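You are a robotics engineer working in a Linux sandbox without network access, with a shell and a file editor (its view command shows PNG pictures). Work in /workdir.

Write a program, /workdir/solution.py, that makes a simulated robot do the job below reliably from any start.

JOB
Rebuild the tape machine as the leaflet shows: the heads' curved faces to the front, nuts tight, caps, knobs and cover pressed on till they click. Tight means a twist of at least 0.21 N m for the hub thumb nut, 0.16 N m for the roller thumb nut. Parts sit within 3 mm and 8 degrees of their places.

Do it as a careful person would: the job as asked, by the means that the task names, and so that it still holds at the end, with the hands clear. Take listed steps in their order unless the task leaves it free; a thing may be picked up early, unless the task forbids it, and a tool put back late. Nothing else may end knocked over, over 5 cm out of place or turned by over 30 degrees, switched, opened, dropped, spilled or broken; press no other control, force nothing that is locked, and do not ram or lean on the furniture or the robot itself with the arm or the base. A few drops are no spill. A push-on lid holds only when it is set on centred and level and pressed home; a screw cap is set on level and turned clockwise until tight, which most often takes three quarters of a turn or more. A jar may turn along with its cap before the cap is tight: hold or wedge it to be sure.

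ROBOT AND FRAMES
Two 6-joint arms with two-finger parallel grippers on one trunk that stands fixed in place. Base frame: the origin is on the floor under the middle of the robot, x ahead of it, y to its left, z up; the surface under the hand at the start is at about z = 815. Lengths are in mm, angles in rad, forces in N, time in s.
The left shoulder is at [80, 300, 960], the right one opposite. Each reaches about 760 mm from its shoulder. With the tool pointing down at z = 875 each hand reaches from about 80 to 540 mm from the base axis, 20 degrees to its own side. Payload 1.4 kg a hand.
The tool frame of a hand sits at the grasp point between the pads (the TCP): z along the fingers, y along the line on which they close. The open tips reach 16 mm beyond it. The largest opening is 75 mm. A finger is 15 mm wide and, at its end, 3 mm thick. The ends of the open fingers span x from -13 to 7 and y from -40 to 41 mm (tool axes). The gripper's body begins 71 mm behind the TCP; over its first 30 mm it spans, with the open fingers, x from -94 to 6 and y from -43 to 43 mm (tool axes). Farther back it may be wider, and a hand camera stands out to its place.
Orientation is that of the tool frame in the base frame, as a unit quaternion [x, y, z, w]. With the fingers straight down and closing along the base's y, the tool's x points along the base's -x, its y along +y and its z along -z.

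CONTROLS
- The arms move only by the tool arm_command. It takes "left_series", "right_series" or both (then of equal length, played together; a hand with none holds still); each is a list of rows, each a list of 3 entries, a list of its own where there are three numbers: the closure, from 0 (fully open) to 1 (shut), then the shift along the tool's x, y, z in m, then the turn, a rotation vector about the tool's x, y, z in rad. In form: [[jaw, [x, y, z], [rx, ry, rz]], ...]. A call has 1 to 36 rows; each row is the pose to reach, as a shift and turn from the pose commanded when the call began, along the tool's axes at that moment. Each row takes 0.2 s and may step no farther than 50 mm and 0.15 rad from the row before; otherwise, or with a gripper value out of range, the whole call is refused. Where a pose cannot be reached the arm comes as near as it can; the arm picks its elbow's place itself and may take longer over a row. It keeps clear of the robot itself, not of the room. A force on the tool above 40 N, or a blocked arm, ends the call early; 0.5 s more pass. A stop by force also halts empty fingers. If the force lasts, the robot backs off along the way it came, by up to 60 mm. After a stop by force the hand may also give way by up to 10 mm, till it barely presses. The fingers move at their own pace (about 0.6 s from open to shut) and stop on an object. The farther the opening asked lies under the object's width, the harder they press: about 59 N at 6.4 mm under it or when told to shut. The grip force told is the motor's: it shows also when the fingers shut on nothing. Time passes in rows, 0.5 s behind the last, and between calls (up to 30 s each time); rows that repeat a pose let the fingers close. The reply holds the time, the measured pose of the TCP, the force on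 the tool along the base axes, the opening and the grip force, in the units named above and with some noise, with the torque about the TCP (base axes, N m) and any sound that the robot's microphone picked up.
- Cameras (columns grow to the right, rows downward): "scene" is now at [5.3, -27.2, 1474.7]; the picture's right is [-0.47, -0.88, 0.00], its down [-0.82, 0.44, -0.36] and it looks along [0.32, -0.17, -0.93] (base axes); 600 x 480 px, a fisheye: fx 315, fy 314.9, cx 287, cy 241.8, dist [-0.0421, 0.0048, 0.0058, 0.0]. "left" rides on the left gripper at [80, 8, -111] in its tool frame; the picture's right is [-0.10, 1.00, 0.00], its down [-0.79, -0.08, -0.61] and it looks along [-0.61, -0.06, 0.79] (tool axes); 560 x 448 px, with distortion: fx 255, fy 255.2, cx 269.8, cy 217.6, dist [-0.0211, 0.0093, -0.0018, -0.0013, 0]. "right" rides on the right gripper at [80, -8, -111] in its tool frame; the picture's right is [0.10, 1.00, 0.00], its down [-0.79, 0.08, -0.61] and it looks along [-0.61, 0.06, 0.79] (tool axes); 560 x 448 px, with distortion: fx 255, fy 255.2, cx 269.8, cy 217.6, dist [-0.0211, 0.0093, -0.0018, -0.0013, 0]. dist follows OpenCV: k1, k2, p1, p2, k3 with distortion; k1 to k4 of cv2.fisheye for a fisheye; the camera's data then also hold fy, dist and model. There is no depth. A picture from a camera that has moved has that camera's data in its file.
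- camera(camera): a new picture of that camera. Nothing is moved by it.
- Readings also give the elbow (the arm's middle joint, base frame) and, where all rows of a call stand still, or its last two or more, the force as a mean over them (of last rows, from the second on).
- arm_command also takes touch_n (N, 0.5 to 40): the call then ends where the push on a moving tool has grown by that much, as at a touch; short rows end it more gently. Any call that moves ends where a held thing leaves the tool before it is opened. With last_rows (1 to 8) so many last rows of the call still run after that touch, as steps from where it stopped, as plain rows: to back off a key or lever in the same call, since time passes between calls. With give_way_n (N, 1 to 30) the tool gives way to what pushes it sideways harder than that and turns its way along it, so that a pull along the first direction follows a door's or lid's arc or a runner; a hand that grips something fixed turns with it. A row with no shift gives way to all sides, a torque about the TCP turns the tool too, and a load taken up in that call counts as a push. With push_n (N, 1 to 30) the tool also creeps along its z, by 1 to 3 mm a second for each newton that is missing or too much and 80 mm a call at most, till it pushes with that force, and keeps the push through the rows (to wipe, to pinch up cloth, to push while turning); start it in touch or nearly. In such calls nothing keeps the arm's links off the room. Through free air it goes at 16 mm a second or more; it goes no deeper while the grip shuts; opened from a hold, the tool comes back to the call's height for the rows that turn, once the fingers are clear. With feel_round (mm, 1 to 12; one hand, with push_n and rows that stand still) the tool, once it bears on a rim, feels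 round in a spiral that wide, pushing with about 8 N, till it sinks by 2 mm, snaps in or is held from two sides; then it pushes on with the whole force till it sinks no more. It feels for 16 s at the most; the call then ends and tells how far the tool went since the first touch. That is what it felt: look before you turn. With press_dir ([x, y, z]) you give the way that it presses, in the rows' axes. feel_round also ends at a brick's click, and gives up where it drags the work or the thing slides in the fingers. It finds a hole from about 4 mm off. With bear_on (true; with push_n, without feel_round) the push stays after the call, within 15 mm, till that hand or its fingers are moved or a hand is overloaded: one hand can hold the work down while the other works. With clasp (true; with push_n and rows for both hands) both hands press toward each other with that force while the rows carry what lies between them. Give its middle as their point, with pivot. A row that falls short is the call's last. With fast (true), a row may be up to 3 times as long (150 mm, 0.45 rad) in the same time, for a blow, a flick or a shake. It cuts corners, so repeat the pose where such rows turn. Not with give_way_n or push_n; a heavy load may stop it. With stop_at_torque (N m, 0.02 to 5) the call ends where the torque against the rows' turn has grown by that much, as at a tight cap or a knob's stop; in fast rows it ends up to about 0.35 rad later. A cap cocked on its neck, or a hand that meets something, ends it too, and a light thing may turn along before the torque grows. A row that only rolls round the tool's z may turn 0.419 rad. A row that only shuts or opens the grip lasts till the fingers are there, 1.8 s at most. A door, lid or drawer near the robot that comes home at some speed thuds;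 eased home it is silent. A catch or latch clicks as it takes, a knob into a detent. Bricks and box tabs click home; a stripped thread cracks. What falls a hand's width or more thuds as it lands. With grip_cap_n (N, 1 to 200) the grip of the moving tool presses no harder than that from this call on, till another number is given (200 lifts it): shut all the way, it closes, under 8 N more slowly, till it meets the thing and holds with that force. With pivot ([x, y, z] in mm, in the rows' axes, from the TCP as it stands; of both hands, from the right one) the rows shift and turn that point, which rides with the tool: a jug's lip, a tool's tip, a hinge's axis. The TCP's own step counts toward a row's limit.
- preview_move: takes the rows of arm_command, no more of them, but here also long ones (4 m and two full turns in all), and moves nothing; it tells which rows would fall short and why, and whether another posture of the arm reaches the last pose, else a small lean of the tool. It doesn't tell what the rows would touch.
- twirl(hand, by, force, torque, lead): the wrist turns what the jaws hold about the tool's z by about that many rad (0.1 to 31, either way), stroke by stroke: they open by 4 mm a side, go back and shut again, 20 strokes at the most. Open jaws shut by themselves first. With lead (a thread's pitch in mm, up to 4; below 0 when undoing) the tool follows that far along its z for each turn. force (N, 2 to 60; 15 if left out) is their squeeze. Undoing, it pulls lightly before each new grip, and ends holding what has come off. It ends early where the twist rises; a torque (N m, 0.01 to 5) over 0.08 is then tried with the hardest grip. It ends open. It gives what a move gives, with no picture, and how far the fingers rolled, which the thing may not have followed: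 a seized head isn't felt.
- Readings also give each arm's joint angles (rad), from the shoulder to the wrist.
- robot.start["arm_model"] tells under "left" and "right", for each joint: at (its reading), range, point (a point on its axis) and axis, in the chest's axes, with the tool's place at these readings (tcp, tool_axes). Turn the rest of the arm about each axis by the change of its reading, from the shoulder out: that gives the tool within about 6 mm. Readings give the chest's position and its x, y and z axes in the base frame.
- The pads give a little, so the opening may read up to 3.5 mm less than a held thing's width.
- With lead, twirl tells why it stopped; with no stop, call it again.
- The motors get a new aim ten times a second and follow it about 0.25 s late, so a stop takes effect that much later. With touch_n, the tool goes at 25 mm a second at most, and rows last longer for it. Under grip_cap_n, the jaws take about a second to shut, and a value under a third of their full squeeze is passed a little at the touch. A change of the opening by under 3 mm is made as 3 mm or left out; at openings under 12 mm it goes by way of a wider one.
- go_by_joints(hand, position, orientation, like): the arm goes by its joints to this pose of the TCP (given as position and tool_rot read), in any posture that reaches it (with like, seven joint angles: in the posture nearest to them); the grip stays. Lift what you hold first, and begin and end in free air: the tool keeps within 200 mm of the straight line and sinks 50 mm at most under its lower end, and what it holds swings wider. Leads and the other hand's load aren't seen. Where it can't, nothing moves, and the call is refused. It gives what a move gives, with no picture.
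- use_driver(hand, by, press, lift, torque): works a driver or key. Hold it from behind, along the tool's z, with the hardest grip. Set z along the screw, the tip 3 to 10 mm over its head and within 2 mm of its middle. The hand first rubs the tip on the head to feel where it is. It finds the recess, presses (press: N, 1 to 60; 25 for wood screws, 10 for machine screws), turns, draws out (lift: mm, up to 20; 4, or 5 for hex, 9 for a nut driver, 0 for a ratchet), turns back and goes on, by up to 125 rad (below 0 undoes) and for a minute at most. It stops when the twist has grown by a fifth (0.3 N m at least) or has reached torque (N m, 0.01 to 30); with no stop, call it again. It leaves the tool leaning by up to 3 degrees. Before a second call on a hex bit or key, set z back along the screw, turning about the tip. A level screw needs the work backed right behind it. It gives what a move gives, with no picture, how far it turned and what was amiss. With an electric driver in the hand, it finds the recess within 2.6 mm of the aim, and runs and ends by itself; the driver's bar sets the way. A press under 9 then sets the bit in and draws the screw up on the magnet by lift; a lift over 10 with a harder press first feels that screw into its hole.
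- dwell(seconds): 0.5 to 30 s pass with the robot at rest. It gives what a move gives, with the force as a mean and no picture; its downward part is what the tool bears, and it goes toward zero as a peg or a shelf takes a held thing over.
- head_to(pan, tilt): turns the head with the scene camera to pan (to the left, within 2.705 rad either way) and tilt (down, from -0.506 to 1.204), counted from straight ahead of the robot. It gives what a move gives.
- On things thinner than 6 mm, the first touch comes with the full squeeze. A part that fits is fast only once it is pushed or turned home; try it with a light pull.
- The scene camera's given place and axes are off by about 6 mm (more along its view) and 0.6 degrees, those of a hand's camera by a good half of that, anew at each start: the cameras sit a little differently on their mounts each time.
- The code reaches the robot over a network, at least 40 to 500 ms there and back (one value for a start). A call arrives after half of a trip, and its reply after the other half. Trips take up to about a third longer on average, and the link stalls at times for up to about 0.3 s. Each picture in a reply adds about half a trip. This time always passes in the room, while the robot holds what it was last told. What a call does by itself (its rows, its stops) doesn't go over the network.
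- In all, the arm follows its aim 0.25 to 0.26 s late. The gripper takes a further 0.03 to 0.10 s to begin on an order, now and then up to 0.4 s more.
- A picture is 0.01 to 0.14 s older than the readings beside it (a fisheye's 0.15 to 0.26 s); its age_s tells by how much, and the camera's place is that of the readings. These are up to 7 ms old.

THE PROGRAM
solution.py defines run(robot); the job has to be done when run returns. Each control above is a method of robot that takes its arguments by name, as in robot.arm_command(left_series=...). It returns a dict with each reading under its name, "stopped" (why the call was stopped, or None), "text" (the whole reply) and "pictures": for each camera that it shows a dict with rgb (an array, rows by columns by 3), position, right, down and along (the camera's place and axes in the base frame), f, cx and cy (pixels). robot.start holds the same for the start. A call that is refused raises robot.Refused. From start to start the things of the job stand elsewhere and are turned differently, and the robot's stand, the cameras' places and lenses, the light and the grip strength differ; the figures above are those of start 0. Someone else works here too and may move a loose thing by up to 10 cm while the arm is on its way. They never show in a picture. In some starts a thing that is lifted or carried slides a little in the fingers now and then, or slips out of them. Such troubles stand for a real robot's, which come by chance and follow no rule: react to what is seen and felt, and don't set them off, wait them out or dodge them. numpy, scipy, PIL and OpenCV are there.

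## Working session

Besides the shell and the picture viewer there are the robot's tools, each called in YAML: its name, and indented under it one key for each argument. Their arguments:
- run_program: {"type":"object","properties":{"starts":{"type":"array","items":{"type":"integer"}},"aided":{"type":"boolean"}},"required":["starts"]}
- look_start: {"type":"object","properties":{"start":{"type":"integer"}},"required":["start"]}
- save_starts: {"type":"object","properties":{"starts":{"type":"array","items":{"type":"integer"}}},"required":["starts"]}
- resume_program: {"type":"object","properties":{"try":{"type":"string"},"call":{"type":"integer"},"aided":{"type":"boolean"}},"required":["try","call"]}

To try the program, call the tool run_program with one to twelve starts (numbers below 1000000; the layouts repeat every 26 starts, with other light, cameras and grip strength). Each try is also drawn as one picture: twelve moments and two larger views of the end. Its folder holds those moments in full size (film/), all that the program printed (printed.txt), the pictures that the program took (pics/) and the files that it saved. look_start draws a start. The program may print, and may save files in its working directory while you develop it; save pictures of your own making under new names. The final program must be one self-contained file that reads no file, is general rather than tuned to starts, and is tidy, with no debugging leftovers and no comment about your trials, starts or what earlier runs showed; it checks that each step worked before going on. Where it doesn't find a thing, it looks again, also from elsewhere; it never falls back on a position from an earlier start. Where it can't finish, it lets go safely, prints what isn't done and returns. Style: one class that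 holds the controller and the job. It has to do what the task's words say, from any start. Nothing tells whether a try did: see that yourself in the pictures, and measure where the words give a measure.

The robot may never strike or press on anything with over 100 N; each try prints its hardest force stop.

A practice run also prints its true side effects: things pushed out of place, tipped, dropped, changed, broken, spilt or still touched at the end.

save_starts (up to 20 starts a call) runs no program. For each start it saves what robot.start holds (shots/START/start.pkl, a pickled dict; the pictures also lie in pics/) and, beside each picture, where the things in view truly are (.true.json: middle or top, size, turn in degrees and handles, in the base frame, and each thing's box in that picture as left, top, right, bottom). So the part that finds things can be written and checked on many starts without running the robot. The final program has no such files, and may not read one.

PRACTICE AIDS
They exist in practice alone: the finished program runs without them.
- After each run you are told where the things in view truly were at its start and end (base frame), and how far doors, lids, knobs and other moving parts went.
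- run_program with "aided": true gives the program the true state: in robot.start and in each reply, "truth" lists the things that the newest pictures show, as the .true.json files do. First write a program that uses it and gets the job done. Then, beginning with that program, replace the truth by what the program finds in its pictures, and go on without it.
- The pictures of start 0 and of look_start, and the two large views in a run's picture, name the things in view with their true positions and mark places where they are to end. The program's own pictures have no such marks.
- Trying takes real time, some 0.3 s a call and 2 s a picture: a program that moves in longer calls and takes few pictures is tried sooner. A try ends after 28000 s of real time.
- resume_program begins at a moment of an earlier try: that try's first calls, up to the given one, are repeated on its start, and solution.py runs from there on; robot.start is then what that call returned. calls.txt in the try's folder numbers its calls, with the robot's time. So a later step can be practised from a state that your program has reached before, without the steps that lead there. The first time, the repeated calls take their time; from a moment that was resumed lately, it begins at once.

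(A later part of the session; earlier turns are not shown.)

```bash
cd /workdir/dev; cat src/50_class* src/55_see*
```

```text
class TapeMachineJob:
    """The controller of both arms and the job they do."""

    def __init__(self, robot):
        self.robot = robot
        self.arms = {hand: self.describe_arm(hand) for hand in HANDS}
        self.parts = []
        self.fixtures = machine_solids() + [block(0, 0, 2000, 2000, TABLE - 100, TABLE)]
        self.table = self.fixtures[-1]
        self.deck = self.working = self.spots = self.sharpness = None
        self.clicked = False
        self.note_readings(robot.start)
        for arm in self.arms.values():
            arm.aim = arm.told = arm.reading

    # ------------------------------------------------------------------------------------------------------ readings

    def describe_arm(self, hand):
        start = self.robot.start
        model = start["arm_model"][hand]
        used = [0, 1, 3, 4, 5, 6]
        points = np.array(model["point"])[used] + start["chest position"]
        axes = unit(np.array(model["axis"])[used])
        tool = pose(np.add(model["tcp"], start["chest position"]),
                    Rotation.from_matrix(np.transpose(model["tool_axes"])).as_matrix())
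        wrist = points[4] + axes[4] * ((points[5] - points[4]) @ axes[4])
        arm = Record(hand=hand, side=1 if hand == "left" else -1, foot=np.r_[points[0, :2], points[1, 2]],
                     shoulder=np.linalg.norm((points[1] - points[0])[:2]),
                     links=np.linalg.norm(np.diff([*points[1:4], wrist], axis=0), axis=1),
                     hand_offset=(tool[:3, 3] - wrist) @ tool[:3, :3], mount=from_twist(CAMERA_MOUNTS[hand]),
                     base=pose((0, 0, -PANEL_HEIGHT)), errors=0 * ARM_ERRORS, spread=np.diag(ARM_ERRORS ** 2),
                     sightings=[], finger_sightings=[], offset=np.eye(4), jaw=FULL_OPENING, load=None, width=0.0,
                     rows=[], bias=np.eye(4), fell_short=False, viewpoints=None, last_view=None)
        senses = np.sign([axes[0, 2], 1, 1, 1, axes[4] @ np.cross(axes[3], points[3] - wrist), -axes[5] @ tool[:3, 2]])
        ends = np.array(model["range"])[used].T - np.array(model["at"])[used]
        arm.limits = np.sort(arm_angles(arm, tool) + senses * ends, axis=0)
        arm.limits[0, 2] = STRAIGHTEST_ELBOW
        return arm

    def note_readings(self, reply):
        for hand, arm in self.arms.items():
            arm.reading = pose(reply[hand + "_position"], Rotation.from_quat(reply[hand + "_tool_rot"]).as_matrix())
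            arm.angles = arm_angles(arm, arm.reading)
            arm.opening = reply[hand + "_gripper_width"]
            arm.force, arm.moment = np.array(reply[hand + "_contact_force"]), np.array(reply[hand + "_moment"])
        self.clicked |= any(sound in reply["text"].partition("heard")[2] for sound in ("snap", "click"))
        return reply

    @staticmethod
    def tool(arm):
        return arm.offset @ true_tool(arm, arm.angles)

    @staticmethod
    def aimed(arm):
        """Where the tool would truly be if the arm stood just as it was last told."""
        return true_tool(arm, arm_angles(arm, arm.aim))

    def held_pose(self, arm):
        return self.tool(arm) @ arm.load.in_hand

    # -------------------------------------------------------------------------------------------------------- motion

    def send(self, arm, aims, wait=True, may_stop=False, **options):
        """Play poses of the base frame, one a row.  Without wait they are kept back, to go out with the next ones.

        Returns whether the robot stopped short of their end.
        """
        arm.rows += [(float(1 - arm.jaw / FULL_OPENING), aim) for aim in aims]
        arm.aim = aims[-1]
        while wait and arm.rows:
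            twists = to_twist(inverse(arm.told) @ np.array([aim for _, aim in arm.rows[:36]]))
            count = np.argmax(np.r_[np.linalg.norm(twists[:, 3:], axis=1), np.inf] > 2.95)
            rows, arm.rows = arm.rows[:count], arm.rows[count:]
            series = [[jaw, (twist[:3] / 1000).tolist(), twist[3:].tolist()] for (jaw, _), twist in zip(rows, twists)]
            try:
                reply = self.note_readings(self.robot.arm_command(**{arm.hand + "_series": series}, **options))
            except self.robot.Refused as refusal:
                arm.rows, arm.aim = [], arm.told
                raise Trouble(f"a move was refused: {refusal}")
            arm.told = rows[-1][1]
            arm.fell_short |= "out of reach" in reply["text"]
            if "out of reach" in reply["text"]: say('  SHORT',reply["text"].partition("the arm can:")[2].split('\n')[0]) #DBG
            if reply["stopped"]:
                arm.rows, arm.aim, arm.told = [], arm.reading, arm.reading
                if may_stop:
                    return True
                raise Trouble(reply["stopped"])
        return False

    def follow(self, arm, path, pace=45.0, ending=(), **options):
        """Run through joint angles, given close together, at up to pace mm a row, easing in and out.

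        The ending holds joint angles for rows that follow as they are.
        """
        aims = np.concatenate([[arm.aim], arm_frames(arm, path)[0]])
        steps = to_twist(inverse(aims[:-1]) @ aims[1:])
        costs = np.maximum(np.linalg.norm(steps[:, :3], axis=1) / pace,
                           np.linalg.norm(steps[:, 3:], axis=1) / np.minimum(0.4 if options.get("fast") else 0.14, pace / 200))
        covered = np.r_[0, np.cumsum(costs + 1e-9)]
        speeds = np.r_[0.5, np.ones(max(0, int(np.ceil(covered[-1] - 1.35)))), 0.6, 0.25]
        marks = np.interp(np.cumsum(speeds) / speeds.sum() * covered[-1], covered, np.arange(len(covered)))
        index = np.minimum(marks.astype(int), len(steps) - 1)
        rows = aims[index] @ from_twist(steps[index] * (marks - index)[:, None])
        return self.send(arm, np.concatenate([rows, arm_frames(arm, np.reshape(ending, (-1, 6)))[0]]), **options)

    def move_straight(self, arm, goal, pace=25.0, shake=False, **options):
        """With shake, a dying shake at the end frees the joints from their friction."""
        path = angles_for(arm, between(self.aimed(arm), goal, np.linspace(0.1, 1, 10)))
        ending = path[-1] + np.outer([1.5, 1.5, -1.1, -1.1, 0.8, 0.8, -0.5, -0.5, 0.25, 0], DITHER) if shake else ()
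        return self.follow(arm, path, pace, ending, **options)

    def note_bias(self, arm):
        """Note by how much the arm's aim lies off its tool, while that stands in free air."""
        arm.bias = self.aimed(arm) @ inverse(self.tool(arm))

    def shift(self, arm, goal, pace=12.0, **options):
        """Move by as much as the tool truly is from a goal."""
        self.note_bias(arm)
        return self.move_straight(arm, arm.bias @ goal, pace, **options)

    def settle(self, arm, goal, tolerance):
        """Bring the tool to a pose in free air, exactly above all in x and y."""
        for attempt in range(4):
            miss = (goal - self.tool(arm))[:3, 3]
            say('    settle',miss) #DBG
            if np.hypot(*miss[:2]) < tolerance and abs(miss[2]) < 4 or attempt == 3:
                return
            self.shift(arm, between(self.tool(arm), goal, 0.8 if attempt else 1.0), shake=True)

    def set_jaw(self, arm, opening, **options):
        arm.jaw = float(np.clip(opening, 0, FULL_OPENING))
        return self.send(arm, np.array([arm.aim] * 2), **options)

    @staticmethod
    def parking_angles(arm):
        return arm_angles(arm, pose(arm.foot + about(2, 1.45 * arm.side) @ (250, 0, 35), tool_axes(1.45 * arm.side, 0)))

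    # ------------------------------------------------------------------------------------------ pictures, calibration

    def take_picture(self, camera):
        picture = self.robot.camera(camera=camera)["pictures"][camera]
        axes = Rotation.from_matrix(np.transpose([picture["right"], picture["down"], picture["along"]])).as_matrix()
        image = np.asarray(picture["rgb"], np.float32)
        return Record(image=image, told=pose(picture["position"], axes), hidden=np.zeros(image.shape[:2], np.uint8),
                      focal=np.array([picture["f"], picture.get("fy", picture["f"])]),
                      centre=np.array([picture["cx"], picture["cy"]]), fisheye=picture.get("model") == "fisheye",
                      distortion=np.array(picture.get("dist", np.zeros(5)), float), located=False, doubt=np.full(3, 10.0), arm=None)

    @staticmethod
    def camera_pose(arm, angles, errors):
        return true_tool(arm, angles, errors) @ true_mount(arm, errors[..., 16:22])

    def camera_slopes(self, arm, angles):
        """The camera's poses at these readings, and how each moves with each of the arm's errors."""
        nudges = np.vstack([0 * ARM_ERRORS, np.diag(ARM_ERRORS * 1e-3)])
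        poses = self.camera_pose(arm, angles[:, None], arm.errors + nudges)
        slopes = to_twist(inverse(poses[:, :1]) @ poses[:, 1:]) / (ARM_ERRORS * 1e-3)[:, None]
        return poses[:, 0], np.swapaxes(slopes, 1, 2)

    @staticmethod
    def play_spread(slopes):
        by_play = slopes[..., 6:12] * JOINT_PLAY
        return by_play @ np.swapaxes(by_play, -1, -2) + np.diag([0.2] * 3 + [0.0007] * 3) ** 2

    def calibrate(self, arm):
        """Fit the arm's errors to all the camera poses that the deck has shown."""
        angles, seen, spreads = (np.reshape([sighting[i] for sighting in arm.sightings], (-1, *shape))
                                 for i, shape in enumerate([(6,), (4, 4), (6, 6)]))
        for _ in range(3):
            poses, slopes = self.camera_slopes(arm, angles)
            misses = to_twist(inverse(poses) @ seen)
            weights = np.linalg.inv(spreads + self.play_spread(slopes))
            weights /= 1 + (np.einsum("ni,nij,nj->n", misses, weights, misses) * (len(angles) > 6) / 40)[:, None, None]
            information = np.diag(ARM_ERRORS ** -2.0) + np.einsum("nia,nij,njb->ab", slopes, weights, slopes)
            pull = np.einsum("nia,nij,nj->a", slopes, weights, misses) - arm.errors / ARM_ERRORS ** 2
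            if arm.finger_sightings:
                mounts, spreads_of_mounts = zip(*arm.finger_sightings)
                weight = np.linalg.inv(np.mean(spreads_of_mounts, 0) + np.diag([0.3] * 3 + [0.002] * 3) ** 2)
                information[16:22, 16:22] += weight
                pull[16:22] += weight @ (np.median(mounts, 0) - arm.errors[16:22])
            arm.spread = np.linalg.inv(information)
            arm.errors = arm.errors + arm.spread @ pull

    def locate(self, view, spread):
        """Correct a view's pose by the deck's edges.  Returns the fit, or None where too little of the deck shows."""
        def deck_for(twist):
            return view.pose @ inverse(from_twist(twist)) @ inverse(view.pose)

        edges, fit = deck_edges(view.pose[:3, 3]), None
        edges = edges[unblocked(edges[:, :3], view.pose[:3, 3], self.solids(fixed=False), 2)]
        if np.sqrt(np.trace(spread[3:, 3:])) + np.sqrt(np.trace(spread[:3, :3])) / 400 < 0.03:
            fit = fit_edges(view, lambda eye: edges, deck_for, spread * 4)
        if fit is None or fit.seen > 60 and fit.share < 0.6:
            wider = spread + np.diag([2.5] * 3 + [0.006] * 3) ** 2
            fit = fit_edges(view, lambda eye: edges, deck_for, wider * 4, search_edges(view, edges, deck_for, wider))
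        fit = fit if fit.hits >= 50 and fit.share >= 0.6 else None
        if fit:
            view.pose = view.pose @ from_twist(fit.values)
        ahead = view.pose[:3, :3] @ np.c_[np.eye(3), np.cross(np.eye(3), 140 * UP).T]
        view.doubt = np.sqrt(np.diag(ahead @ (fit.spread if fit else spread * 4) @ ahead.T))
        view.located = bool(fit) and (view.fisheye or view.doubt.max() < 0.8)
        return fit

    def sight_fingers(self, arm, view):
        """Learn from the fingers' outlines how the camera sits on its hand."""
        view.pose = np.eye(4)
        edges = finger_edges(arm.opening)
        fit = fit_edges(view, lambda eye: edges, lambda errors: inverse(true_mount(arm, errors)),
                        np.diag(ARM_ERRORS[16:22] * 1.3) ** 2, arm.errors[16:22], reaches=(14, 10, 6, 4, 2, 2))
        if fit.share > 0.7:
            arm.finger_sightings.append((fit.values, fit.spread))
            self.calibrate(arm)

    def look(self, arm):
        """A picture from a hand, with the camera's and the tool's true poses."""
        view = self.take_picture(arm.hand)
        angles = arm_angles(arm, view.told @ inverse(arm.mount))
        if arm.load is None and arm.opening > 30 and len(arm.finger_sightings) < 5:
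            self.sight_fingers(arm, view)
        (camera,), (slopes,) = self.camera_slopes(arm, angles[None])
        view.arm, view.pose, view.tool = arm, arm.offset @ camera, arm.offset @ true_tool(arm, angles)
        view.hidden = outlines(view, [carried(view.tool, body) for body in gripper_bodies(arm.opening)], 3)
        if arm.load:
            hull = carried(view.tool @ arm.load.in_hand, part_hull(arm.load.kind))
            view.hidden |= outlines(view, [np.vstack([hull, hull - 6 * UP])], 6)
        expected = view.pose
        fit = self.locate(view, slopes @ arm.spread @ slopes.T + self.play_spread(slopes))
        if fit:
            view.tool = view.pose @ inverse(expected) @ view.tool
            arm.sightings.append((angles, view.pose, np.linalg.inv(fit.information + np.diag([1e-3] * 3 + [10] * 3))))
            self.calibrate(arm)
        view.angles, view.fit, arm.offset, arm.last_view = angles, fit, view.tool @ inverse(true_tool(arm, angles)), view
        return view

    def look_with_head(self, pan, tilt):
        self.note_readings(self.robot.head_to(pan=float(pan), tilt=float(tilt)))
        self.note_readings(self.robot.dwell(seconds=0.5))
        view = self.take_picture("scene")
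        view.pose = view.told if self.deck is None else inverse(self.deck) @ view.told
        return view

    def find_deck(self):
        """Look about for the machine and make its frame the frame of all work."""
        pattern = np.full((76, 116, 3), (55, 100, 140), np.float32)
        for colour, x, y, deep, wide in (((130, 80, 55), 0, 0, 125, 200), ((170, 168, 155), 0, 0, 125, 188),
                                         ((170, 125, 25), -40, 0, 17, 50), ((235, 230, 190), 60, 0, 15, 55)):
            pattern[round(38 + (x - deep) / 4):round(38 + (x + deep) / 4),
                    round(58 + (y - wide) / 4):round(58 + (y + wide) / 4)] = colour
        for pan, tilt in ((0, 0.95), (0.5, 0.95), (-0.5, 0.95), (0, 0.6)):
            view = self.look_with_head(pan, tilt)
            grid, matches = plan_grid((0, -800), (1000, 800), 4, PANEL_HEIGHT), []
            for turn in np.arange(-0.6, 0.61, 0.04):
                points = grid @ about(2, turn).T
                match = cv2.matchTemplate(sample(view.image, project(view, points)), pattern, cv2.TM_CCOEFF_NORMED)
                row, column = np.unravel_index(np.argmax(match), match.shape)
                matches.append((match.max(), pose(points[row + 38, column + 58], about(2, turn))))
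            view.pose = inverse(max(matches, key=lambda match: match[0])[1]) @ view.told
            if self.locate(view, np.diag([8] * 3 + [0.015] * 3) ** 2):
                deck = view.told @ inverse(view.pose)
                self.deck = pose((*deck[:2, 3], PANEL_HEIGHT), about(2, heading_of(deck)))
                for arm in self.arms.values():
                    arm.base = inverse(self.deck)
                base = inverse(self.deck)
                self.fixtures.append(block(*base[:2, 3], 163, 420, 778 - PANEL_HEIGHT, 855 - PANEL_HEIGHT, heading_of(base)))
                return view
        raise Trouble("the tape machine was not found")


    # ------------------------------------------------------------------------------------------- what is on the table

    def blockers(self, view):
        """All that may hide a loose part in a picture."""
        solids = [solid for solid in self.fixtures if solid[7] > TABLE] + [
            solid for part in self.parts if part.pose[2, 3] > TABLE + 30 for solid in part_solids(part.kind, part.pose)]
        for arm in self.arms.values():
            joints = carried(arm.base, arm_frames(arm, arm.angles)[1])
            hand = carried(self.tool(arm), np.array([(-20, 0, -25), (-45, 0, -90), (60, 0, -115)], float))
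            for x, y, z in np.vstack([*np.linspace(joints[:-1], joints[1:], 4), hand]):
                if np.linalg.norm((x, y, z) - view.pose[:3, 3]) > 220 or arm is not view.arm:
                    solids.append(block(x, y, 60, 60, z - 55, z + 55))
        return solids

    def observe(self, view, reach=None):
        """Bring the list of things on the table up to date with a picture.  Returns those that it shows."""
        if not read_colours(view, self.table, self.blockers(view)):
            return []
        eye, shown = view.pose[:3, 3], []
        reach = reach or view.focal[0] * (4.0 if view.fisheye else 2.2)
        ranges = np.linalg.norm(self.spots - eye, axis=1)
        clear = (sample(view.depth, project(view, self.spots + 10 * UP)) > ranges - 10) & (ranges < reach)
        self.sharpness = np.maximum(self.sharpness, clear * view.focal[0] / ranges)
        loose = [part for part in self.parts if part.pose[2, 3] < TABLE + 30 and part.in_hand is None]
        for matches in find_parts(view, self.spots[ranges < reach]):
            best = max(matches, key=lambda match: match.score)
            sharpness = best.shown / best.whole * view.focal[0] / np.linalg.norm(best.pose[:3, 3] - eye)
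            gaps = [np.linalg.norm((part.pose - best.pose)[:3, 3]) / max(26, part.kind.radius + 6, best.kind.radius + 6) for part in loose]
            if min(gaps, default=1) < 1:
                part = loose[np.argmin(gaps)]
            else:
                part = new_part(best.kind, best.pose)
                self.parts.append(part)
            if not any(part is other for other in shown):
                shown.append(part)
                part.votes = part.votes + sharpness ** 3 * np.array([match.score / best.score for match in matches]).clip(0)
                match = matches[np.argmax(part.votes)]
                sharpness *= (best.shown / best.whole) ** 2 * (1 if view.located or np.linalg.norm(best.pose[:3, 3] - eye) < 260 else 0.3)
                if sharpness > 0.6 * part.sharpness or match.kind is not part.kind:
                    part.kind, part.pose, part.sharpness = match.kind, match.pose, max(sharpness, part.sharpness)
        for part in loose:
            distance = np.linalg.norm(part.pose[:3, 3] - eye)
            if not any(part is other for other in shown) and view.focal[0] / distance > min(0.7, part.sharpness):
                spots = project(view, carried(part.pose, FACES[part.kind.name][:, :3]))
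                visible = sample(view.open.astype(np.float32), spots) > 0.9
                if visible.mean() > 0.5 and sample(view.explained, spots)[visible].mean() > 0.8:
                    self.forget(part)
        return shown

    def forget(self, part, *frames):
        """Give up a part's place; the table round it, and round other poses, wants looking at again."""
        self.parts = [other for other in self.parts if other is not part]
        for frame in frames or [part.pose]:
            self.sharpness[np.linalg.norm((self.spots - frame[:3, 3])[:, :2], axis=1) < 150] = 0

    def survey_with_head(self):
        for arm in self.arms.values():
            self.park(arm)
        views = [self.look_with_head(np.arctan2(*self.deck[1::-1, 3]) / 2 + pan, 0.95) for pan in (-0.45, 0.45, 0)]
        for view in views:
            self.locate(view, np.diag([8] * 3 + [0.015] * 3) ** 2)
        if self.spots is None:
            self.table, solids = find_furnishings([view for view in views if read_colours(view, self.table, self.blockers(view))])
            self.fixtures += solids
            spots = plan_grid((-400, -800), (500, 800), 4, TABLE).reshape(-1, 3)
            reach = np.min([np.linalg.norm((spots - carried(arm.base, arm.foot[None]))[:, :2], axis=1) for arm in self.arms.values()], 0)
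            self.spots = spots[self.on_table(spots, 6) & (distances(spots + 10 * UP, self.fixtures, 8) > 4) & (reach < 800)]
            self.sharpness = np.zeros(len(self.spots))
        for view in views:
            self.observe(view)

    def on_table(self, points, margin):
        x, y, yaw, deep, wide = self.table[:5]
        return (np.abs((points - (x, y, 0)) @ about(2, yaw))[..., :2] < (deep - margin, wide - margin)).all(-1)

    def viewpoints(self, arm):
        """Joint angles at which a hand stands in free air with its camera looking down."""
        if arm.viewpoints is None:
            swing, out, height, turn, pitch = np.random.default_rng(0).uniform(
                (-1.1, 150, 70, -1.9, -0.7), (1.1, 680, 330, 1.9, 0.8), (12000, 5)).T
            foot = carried(arm.base, arm.foot[None])[0]
            tools = pose(vectors(foot[0] + out * np.cos(swing), foot[1] + out * np.sin(swing), height), tool_axes(swing + turn, pitch))
            angles = angles_for(arm, tools)
            angles = angles[(joint_room(arm, angles) > 0.08) & (arm.side * carried(self.deck, tools[:, :3, 3])[:, 1] > -120)]
            arm.viewpoints = angles[self.clearance(arm, angles, FULL_OPENING, self.fixtures, most=40) > 22][:1500]
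        return arm.viewpoints

    def look_for(self, points, wanted=0.0, arms=None):
        """Take the picture that adds most to the sharpness, in pixels per mm, with which points have been seen."""
        options = []
        for arm in arms or self.arms.values():
            angles, view = self.viewpoints(arm), arm.last_view
            cameras = self.camera_pose(arm, angles, arm.errors)
            eyes, lens = cameras[:, None, :3, 3], Record(**{**vars(view), "pose": np.eye(4)})
            lens.hidden = outlines(lens, [carried(inverse(arm.mount), body) for body in gripper_bodies(FULL_OPENING)], 15)
            lens.hidden[:20] = lens.hidden[:, :20] = lens.hidden[:, -20:] = 1
            seen = (in_sight(lens, carried(inverse(cameras), points))
                    & unblocked(points, eyes, self.walls(), 4))
            sharpness = np.minimum(view.focal[0] / np.linalg.norm(points - eyes, axis=-1), 1.2) * unit(eyes - points)[..., 2] ** 0.3
            gains = (seen * np.maximum(sharpness - wanted, 0)).sum(1)
            gains *= 1 + 0.3 * in_sight(lens, carried(inverse(cameras), DECK_CORNERS)).mean(1) + 0.1 * (arm is self.working)
            best = np.argsort(-gains)[:60]
            best = best[np.argmax(self.clearance(arm, angles[best], FULL_OPENING, self.solids(), most=20) > 15)]
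            options.append((gains[best], arm, best))
        _, arm, index = max(options, key=lambda option: option[0])
        angles, arm.viewpoints = arm.viewpoints[index], np.delete(arm.viewpoints, index, 0)
        self.use(arm)
        arm.jaw = FULL_OPENING
        self.travel(arm, true_tool(arm, angles))
        return self.look(arm)

    def survey_with_hands(self):
        """Look once at what has been seen worst."""
        urgent = np.flatnonzero(self.sharpness < 0.2)
        chosen = np.r_[urgent[::1 + len(urgent) // 250], np.arange(0, len(self.spots), 1 + len(self.spots) // 150)]
        self.observe(self.look_for(self.spots[chosen] + 12 * UP, self.sharpness[chosen]))
```

```bash
cd /workdir/dev; cat src/60_plan* src/80_job*
```

```text
    # ------------------------------------------------------------------------------------------------------ planning

    def solids(self, without=None, fixed=True):
        return self.fixtures * fixed + [solid for part in self.parts if part is not without and part.in_hand is None
                                        for solid in part_solids(part.kind, part.pose)]

    def walls(self):
        return [solid for solid in self.fixtures if solid[7] > TABLE + 30 and solid[4] > 100]

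    @staticmethod
    def clearance(arm, angles, opening, solids, load=None, most=12.0):
        """How near the arm, the hand and points that it carries come to any solid.  Fingertips may go nearer to tops."""
        tools = true_tool(arm, angles)
        fingers = FINGER_POINTS[:, :3] + vectors(0, np.multiply.outer(opening, FINGER_POINTS[:, 3] / 2), 0)
        points = carried(tools, fingers) + np.outer(FINGER_POINTS[:, 2] > -1, 3 * UP)
        if load is not None:
            points = np.concatenate([points, carried(tools, load) + 3 * UP], -2)
        joints = carried(arm.base, arm_frames(arm, angles)[1])
        links = np.einsum("lj,njk->nlk", [[0, 1, 0, 0], [0, .6, .4, 0], [0, .3, .7, 0], [0, 0, 1, 0], [0, 0, 0, 1]], joints)
        gaps = distances(np.concatenate([carried(tools, HAND_BALLS[:, :3]), links], -2), solids, most + 45)
        return np.min([distances(points, solids, most).min(-1), (gaps - np.r_[HAND_BALLS[:, 3], [45] * 5]).min(-1),
                       body_room(arm, angles) - 1], 0)

    def rate(self, arm, tools, outs, openings, solids, limits=np.inf):
        """The cost of having the tool at poses and of leaving them by the ways out; endless where it is over the limits."""
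        angles, away = angles_for(arm, tools), angles_for(arm, pose(outs) @ tools)
        room = np.minimum(joint_room(arm, angles), joint_room(arm, away))
        costs = (np.maximum(0.3 - room, 0) / 0.13) ** 2 + 2 * (1 + tools[:, 2, 2]) + 0.15 * angles[:, 5] ** 2
        open_ = np.flatnonzero((room > 0.03) & (costs < limits))
        gaps, openings = np.zeros(len(tools)), np.broadcast_to(openings, len(tools))
        gaps[open_] = 12
        for share in (0.0, 1.0, 0.3, 0.6):
            if len(open_):
                way = angles[open_] + share * (away - angles)[open_]
                gaps[open_] = np.minimum(gaps[open_], self.clearance(arm, way, openings[open_], solids))
                open_ = open_[gaps[open_] > LEAST_GAP]
        return np.where(gaps > LEAST_GAP, costs + (np.maximum(7 - gaps, 0) / 2.2) ** 2, np.inf)

    def picks(self, kind, frame, solids, styles=STYLES):
        """The best grips on a standing part, one for each hand and way of holding it."""
        heading, pitch = (a.ravel() for a in np.meshgrid(HEADINGS, PITCHES))
        sides = np.round(heading / (np.pi / 2), 2) % 4 * bool(kind.box)
        middle, best = frame[:3, 3] + kind.height / 2 * UP, {}
        for style in styles:
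            limit = min([pick.cost for pick in best.values()], default=np.inf) + RELAY_COST
            if style.cost > limit - 3:
                break
            tools, outs, widths, firm = holds(kind, heading, pitch, style)
            openings = widths + style.spare + 3 * (sides % 1 > 0)
            extra = np.where(firm & (openings <= FULL_OPENING), style.cost + 3 * (sides % 1 > 0), np.inf)
            tools_there, outs = frame @ tools, outs @ frame[:3, :3].T
            for arm in self.arms.values():
                blind = ~unblocked(middle, (tools_there @ arm.mount)[:, :3, 3] + outs, self.walls())
                costs = self.rate(arm, tools_there, outs, openings, solids, min(limit, 1e3) - extra) + extra + 2 * blind
                for i in np.flatnonzero(costs < limit):
                    key = (arm.hand, sides[i], pitch[i], style.lean, style.shift, style.shallow)
                    if key not in best or costs[i] < best[key].cost:
                        best[key] = Record(arm=arm, cost=costs[i], hold=tools[i], out=outs[i], width=widths[i], blind=blind[i],
                                           opening=openings[i], square=sides[i] % 1 == 0 and style.lean == 0)
        return sorted(best.values(), key=lambda pick: pick.cost)

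    def best_put(self, arm, hold, width, frames, rise, solids, extra=0.0):
        """Of a part's possible poses, the one that a hand with this hold sets it in best."""
        costs = self.rate(arm, frames @ hold, np.tile(rise * UP, (len(frames), 1)), width + 6, solids) + extra
        return Record(cost=costs.min(), frame=frames[np.argmin(costs)])

    def best_seating(self, arm, hold, width, kind, seat, solids):
        yaws = {"head cover": [0, np.pi]}.get(kind.name, [0] if kind.box else HEADINGS)
        grazing = (max(0.0, np.arctan2(-hold[2, 0], -hold[2, 2]) - 0.4) / 0.16) ** 2
        return self.best_put(arm, hold, width, seat @ pose(axes=about(2, yaws)), entry_height(seat) + 8, solids, grazing)

    def direct_move(self, picks, kind, seat, solids):
        """The cheapest of the grips that let a part be seated as it is held."""
        best = Record(cost=np.inf, pick=None, direct=True)
        for pick in picks:
            if pick.square and pick.cost < best.cost:
                cost = pick.cost + self.best_seating(pick.arm, pick.hold, pick.width, kind, seat, solids).cost
                if cost < best.cost:
                    best = Record(cost=cost, pick=pick, direct=True)
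        return best

    def waiting_places(self, part, seat, solids):
        """Poses on the panel or the table from which a part is easily taken to its seat, and what that costs."""
        kind = part.kind
        spots = np.vstack([plan_grid((-100, -170), (105, 171), 10, 0.0).reshape(-1, 3),
                           plan_grid((-240, -440), (160, 441), 20, TABLE).reshape(-1, 3)])
        room = distances(spots + 2.5 * UP, [solid for solid in solids if solid[7] > 2 or TABLE < solid[7] < 0], 70)
        room = np.minimum(room, np.where(spots[:, 2] == 0, (DECK_HALF - (0, 12) - np.abs(spots[:, :2])).min(1) + 12,
                                         distances(spots + 5 * UP, self.fixtures[:1], 200) - 30)) - min(kind.radius, 30)
        unseen = self.spots[self.sharpness < 0.25]
        room[~self.on_table(spots, 60) | (spots[:, 2] < 0) & (cKDTree(unseen).query(spots)[0] < 40 + kind.radius)] = 0
        reaches = [np.linalg.norm((spots - carried(arm.base, arm.foot[None]))[:, :2], axis=1) for arm in self.arms.values()]
        costs = (np.maximum(np.max(reaches, 0) - 440, 0) / 40 + np.maximum(30 - room, 0) / 6 + (spots[:, 2] < 0)
                 + np.linalg.norm(spots - seat[:3, 3], axis=1) / 300)
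        chosen, frames, onward = [], [], []
        for i in np.argsort(costs):
            if room[i] > 12 and len(chosen) < 12 and all(np.linalg.norm(spots[i] - other) > 80 for other in chosen):
                chosen.append(spots[i])
        for spot in chosen:
            for yaw in HEADINGS[::6] if kind.box else [0.0]:
                frame = pose(spot, about(2, yaw))
                hull = carried(frame, part_hull(kind))
                if (distances(hull + 2.5 * UP, [solid for solid in solids if solid[7] > spot[2] + 2]).min() > 8
                        and (spot[2] < 0 or (np.abs(hull[:, :2]) < DECK_HALF - (0, 13)).all())):
                    cost = self.direct_move(self.picks(kind, frame, solids, STYLES[:1]), kind, seat, solids).cost
                    for turn in (0, 0.26, -0.26) if kind.box else HEADINGS[::2]:
                        frames.append(frame @ pose(axes=about(2, turn)))
                        onward.append(min(cost, 20) + 0.5 * (spot[2] < 0))
        return np.array(frames).reshape(-1, 4, 4), np.array(onward)

    def plan_move(self, part, seat):
        """The grip for a part's next move: to its seat, or to a place from which it can be taken there better."""
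        kind, solids = part.kind, self.solids(without=part)
        picks = self.picks(kind, part.pose, solids)
        plan = self.direct_move(picks, kind, seat, solids)
        detour = RELAY_COST * (1 + part.moves)
        if picks and picks[0].cost + detour + 2 < plan.cost:
            frames, onward = self.waiting_places(part, seat, solids)
            for pick in picks[:20] if len(frames) else ():
                if pick.cost + detour + onward.min() < plan.cost:
                    put = self.best_put(pick.arm, pick.hold, pick.width, frames, kind.height + 10, solids, onward)
                    if pick.cost + detour + put.cost < plan.cost:
                        plan = Record(cost=pick.cost + detour + put.cost, pick=pick, direct=False, frame=put.frame)
        return plan

    @staticmethod
    def climb(arm, path, height, gaps_at):
        """Lengthen a path of joint angles till the tool is at a height, each step as clear of things as can be."""
        for _ in range(50):
            tool = true_tool(arm, path[-1])
            if tool[2, 3] >= height:
                break
            trials = angles_for(arm, pose(CLIMB_STEPS[:, :3]) @ tool @ from_twist(CLIMB_STEPS * (0, 0, 0, 1, 1, 1)))
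            scores = (CLIMB_STEPS[:, 2] - 25 * np.abs(CLIMB_STEPS[:, 3:]).sum(1)
                      - 100 * np.maximum(0.1 - joint_room(arm, trials), 0))
            if np.argmax(scores) or gaps_at(trials[:1])[0] < 10:
                scores += 2 * np.minimum(gaps_at(trials), 10)
            path.append(trials[np.argmax(scores)])

    def travel(self, arm, goal):
        """Take the tool to a pose through free air."""
        solids, opening = self.solids(), max(arm.jaw, arm.opening)
        load = arm.load and carried(arm.load.in_hand, part_hull(arm.load.kind))

        def gaps_at(angles):
            return self.clearance(arm, np.asarray(angles), opening, solids, load, 22)

        up, down, best = [arm_angles(arm, arm.aim)], [angles_for(arm, goal)], (-np.inf, None)
        for height in (-10, 50, 80, 105, 130, 160, 200, 250):
            for way in (up, down):
                self.climb(arm, way, height, gaps_at)
            crossing = np.linspace(up[-1], down[-1], 40)
            places, gaps = true_tool(arm, crossing)[:, :3, 3], gaps_at(crossing)
            wanted = np.min([np.minimum(gaps[end] - 1 + 0.2 * np.linalg.norm((places - places[end])[:, :2], axis=1), 20)
                             for end in (0, -1)], 0)
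            score = min((gaps - wanted).min(), 0) + 100 * min(gaps.min() - min(gaps[0], gaps[-1], 3), 0)
            if score > best[0]:
                best = (score, np.vstack([up, crossing, down[::-1]]))
            if score == 0:
                break
        path = best[1]
        gaps = gaps_at(path)
        if gaps.min() < min(gaps[0], gaps[-1], 1.5) - 1.5:
            raise Trouble("there is no free way for the hand")
        arm.offset, arm.fell_short = np.eye(4), False
        self.follow(arm, path, np.clip(2.2 * gaps, 10, 45))
        if arm.fell_short or np.linalg.norm((arm.aim - arm.reading)[:3, 3]) > 12:
            arm.aim = arm.told = arm.reading
            self.move_straight(arm, goal, 12)

    def use(self, arm):
        self.working = arm
        for other in self.arms.values():
            if other is not arm:
                self.park(other)

    def park(self, arm):
        goal = self.parking_angles(arm)
        if np.abs(arm.angles - goal).max() > 0.1:
            self.travel(arm, true_tool(arm, goal))

    # -------------------------------------------------------------------------------------------------------- the job

    def get_ready(self):
        """Find the machine and the parts, and let each arm learn its errors from pictures of the deck."""
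        for arm in self.arms.values():
            self.follow(arm, np.linspace(arm.angles, self.parking_angles(arm), 25)[1:])
        self.find_deck()
        self.survey_with_head()
        for arm in self.arms.values():
            self.use(arm)
            foot = carried(arm.base, arm.foot[None])[0] * (1, 1, 0)
            distance, bearing = np.linalg.norm(foot), np.arctan2(-foot[1], -foot[0])
            for out, height, turn, pitch in ((480, 150, 0, 0.3), (440, 120, -0.7, 0.1), (400, 120, 0.7, -0.1)):
                place = foot * (1 - min(out, distance + (out - 480) * 0.75) / distance) + height * UP
                tools = pose(place, tool_axes(bearing + turn * arm.side, pitch + np.arange(10) * 0.06))
                self.travel(arm, tools[np.argmax(joint_room(arm, angles_for(arm, tools)) > 0.03)])
                self.observe(self.look(arm))
            if len(arm.sightings) < 2:
                raise Trouble(f"the {arm.hand} hand's camera does not see the deck")
        for _ in range(10):
            if all(len(self.loose_parts(KINDS[name])) >= len(places) for name, places, _ in LEAFLET_STEPS):
                break
            self.survey_with_hands()

    def loose_parts(self, kind):
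        return [part for part in self.parts if part.kind is kind and not part.seated]

    def choose(self, kind, seats):
        """The part and the seat to go on with.  Where no such part is known, look for one."""
        for attempt in range(30):
            if self.loose_parts(kind):
                break
            say('  search',kind.name,attempt,(self.sharpness<0.2).sum()) #DBG
            if attempt % 10 == 0:
                self.sharpness *= 0.3 if attempt else 1
                self.survey_with_head()
            else:
                self.survey_with_hands()
        else:
            raise Trouble(f"no {kind.name} was found")

        def cost(part, seat):
            if part.seat is not None:
                return -np.inf if part.seat is seat else np.inf
            side = seat[1, 3] - np.mean([other[1, 3] for other in seats])
            return (-side * part.pose[1, 3] / 100 + 100 * part.moves - 300 * min(part.sharpness, 0.3)
                    + 150 * (self.working.side * carried(self.deck, part.pose[None, :3, 3])[0, 1] < 0))

        return min(((part, seat) for part in self.loose_parts(kind) for seat in seats), key=lambda pair: cost(*pair))

    def advance(self, part, seat):
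        """Take a part one move nearer to being fitted."""
        kind = part.kind
        height = (part.pose - seat)[2, 3]
        if part.seat is seat and kind.fit != "loose" and height < entry_height(seat) - 1:
            part.seated = self.tighten(part) if kind.fit == "screw" else self.press_home(part)
            return
        plan = self.plan_move(part, seat)
        say('==',kind.name,self.robot.t,len(self.robot.log),part.pose[:2,3].round(),plan.direct,plan.pick and (plan.pick.arm.hand,round(plan.pick.cost,1),round(plan.cost,1),'pitch',np.arctan2(-plan.pick.hold[2,0],-plan.pick.hold[2,2]).round(1),'blind'*bool(plan.pick.blind))) #DBG
        if plan.pick is None:
            part.moves += 1
            self.observe(self.look_for(part.pose[None, :3, 3] + kind.height / 2 * UP))
            raise Trouble(f"no hand can take hold of the {kind.name}")
        if not self.approach(part, plan.pick):
            say('  changed',part.kind.name,part.pose[:2,3].round()) #DBG
            return
        self.pick_up(part, plan.pick)
        if plan.direct:
            self.set_on_post(plan.pick.arm, seat)
            height = self.measure_height(plan.pick.arm, part)
            part.seated = height < 4.5 and kind.fit == "loose" or height < 2.5 and kind.fit == "click" and self.clicked
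        else:
            self.put_down(plan.pick.arm, plan.frame)

    def free_hands(self, seat):
        """After a mishap: stand a part that is still held in a safe place, and let go of anything else."""
        for arm in self.arms.values():
            part = arm.load
            self.send(arm, arm.aim[None], may_stop=True)
            if part and arm.opening < 5:
                arm.load = None
                self.forget(part, part.pose, self.tool(arm))
            elif part:
                above = (self.held_pose(arm) - seat)[:3, 3]
                if np.hypot(*above[:2]) < 15 and above[2] < entry_height(seat) + 5:
                    self.move_straight(arm, raised(self.aimed(arm), entry_height(seat) + 12 - above[2]), 12)
                frames, onward = self.waiting_places(part, seat, self.solids())
                self.put_down(arm, self.best_put(arm, inverse(part.in_hand), arm.width, frames, part.kind.height + 10,
                                                 self.solids(), onward).frame)
            elif arm.jaw == 0 and arm.opening > 5:
                self.set_jaw(arm, arm.opening + 9, wait=False)
                self.move_straight(arm, raised(self.aimed(arm), 25), 15)

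    def fit_all(self, kind, seats):
        """Fit the parts of one kind, trying again after each mishap."""
        for _ in range(12 * len(seats)):
            part, seat = self.choose(kind, seats)
            try:
                self.advance(part, seat)
            except Trouble as trouble:
                say('  TROUBLE',self.robot.t,trouble) #DBG
                print(f"{kind.name}: {trouble}; trying again")
                for _ in range(3):
                    with suppress(Trouble):
                        self.free_hands(seat)
                        break
            if part.seated:
                seats = [other for other in seats if other is not seat]
            if not seats:
                return
        raise Trouble(f"a {kind.name} could not be fitted")

    def run(self):
        steps = list(LEAFLET_STEPS)
        try:
            self.get_ready()
            while steps:
                name, places, height = steps[0]
                self.fit_all(KINDS[name], [pose((*place, height)) for place in places])
                steps.pop(0)
            print("The tape machine is rebuilt.")
        except Trouble as trouble:
            print(f"Stopped: {trouble}.  Not done: {', '.join(name for name, _, _ in steps)}.")
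        for arm in self.arms.values():
            with suppress(Trouble):
                self.park(arm)


def run(robot):
    TapeMachineJob(robot).run()
```

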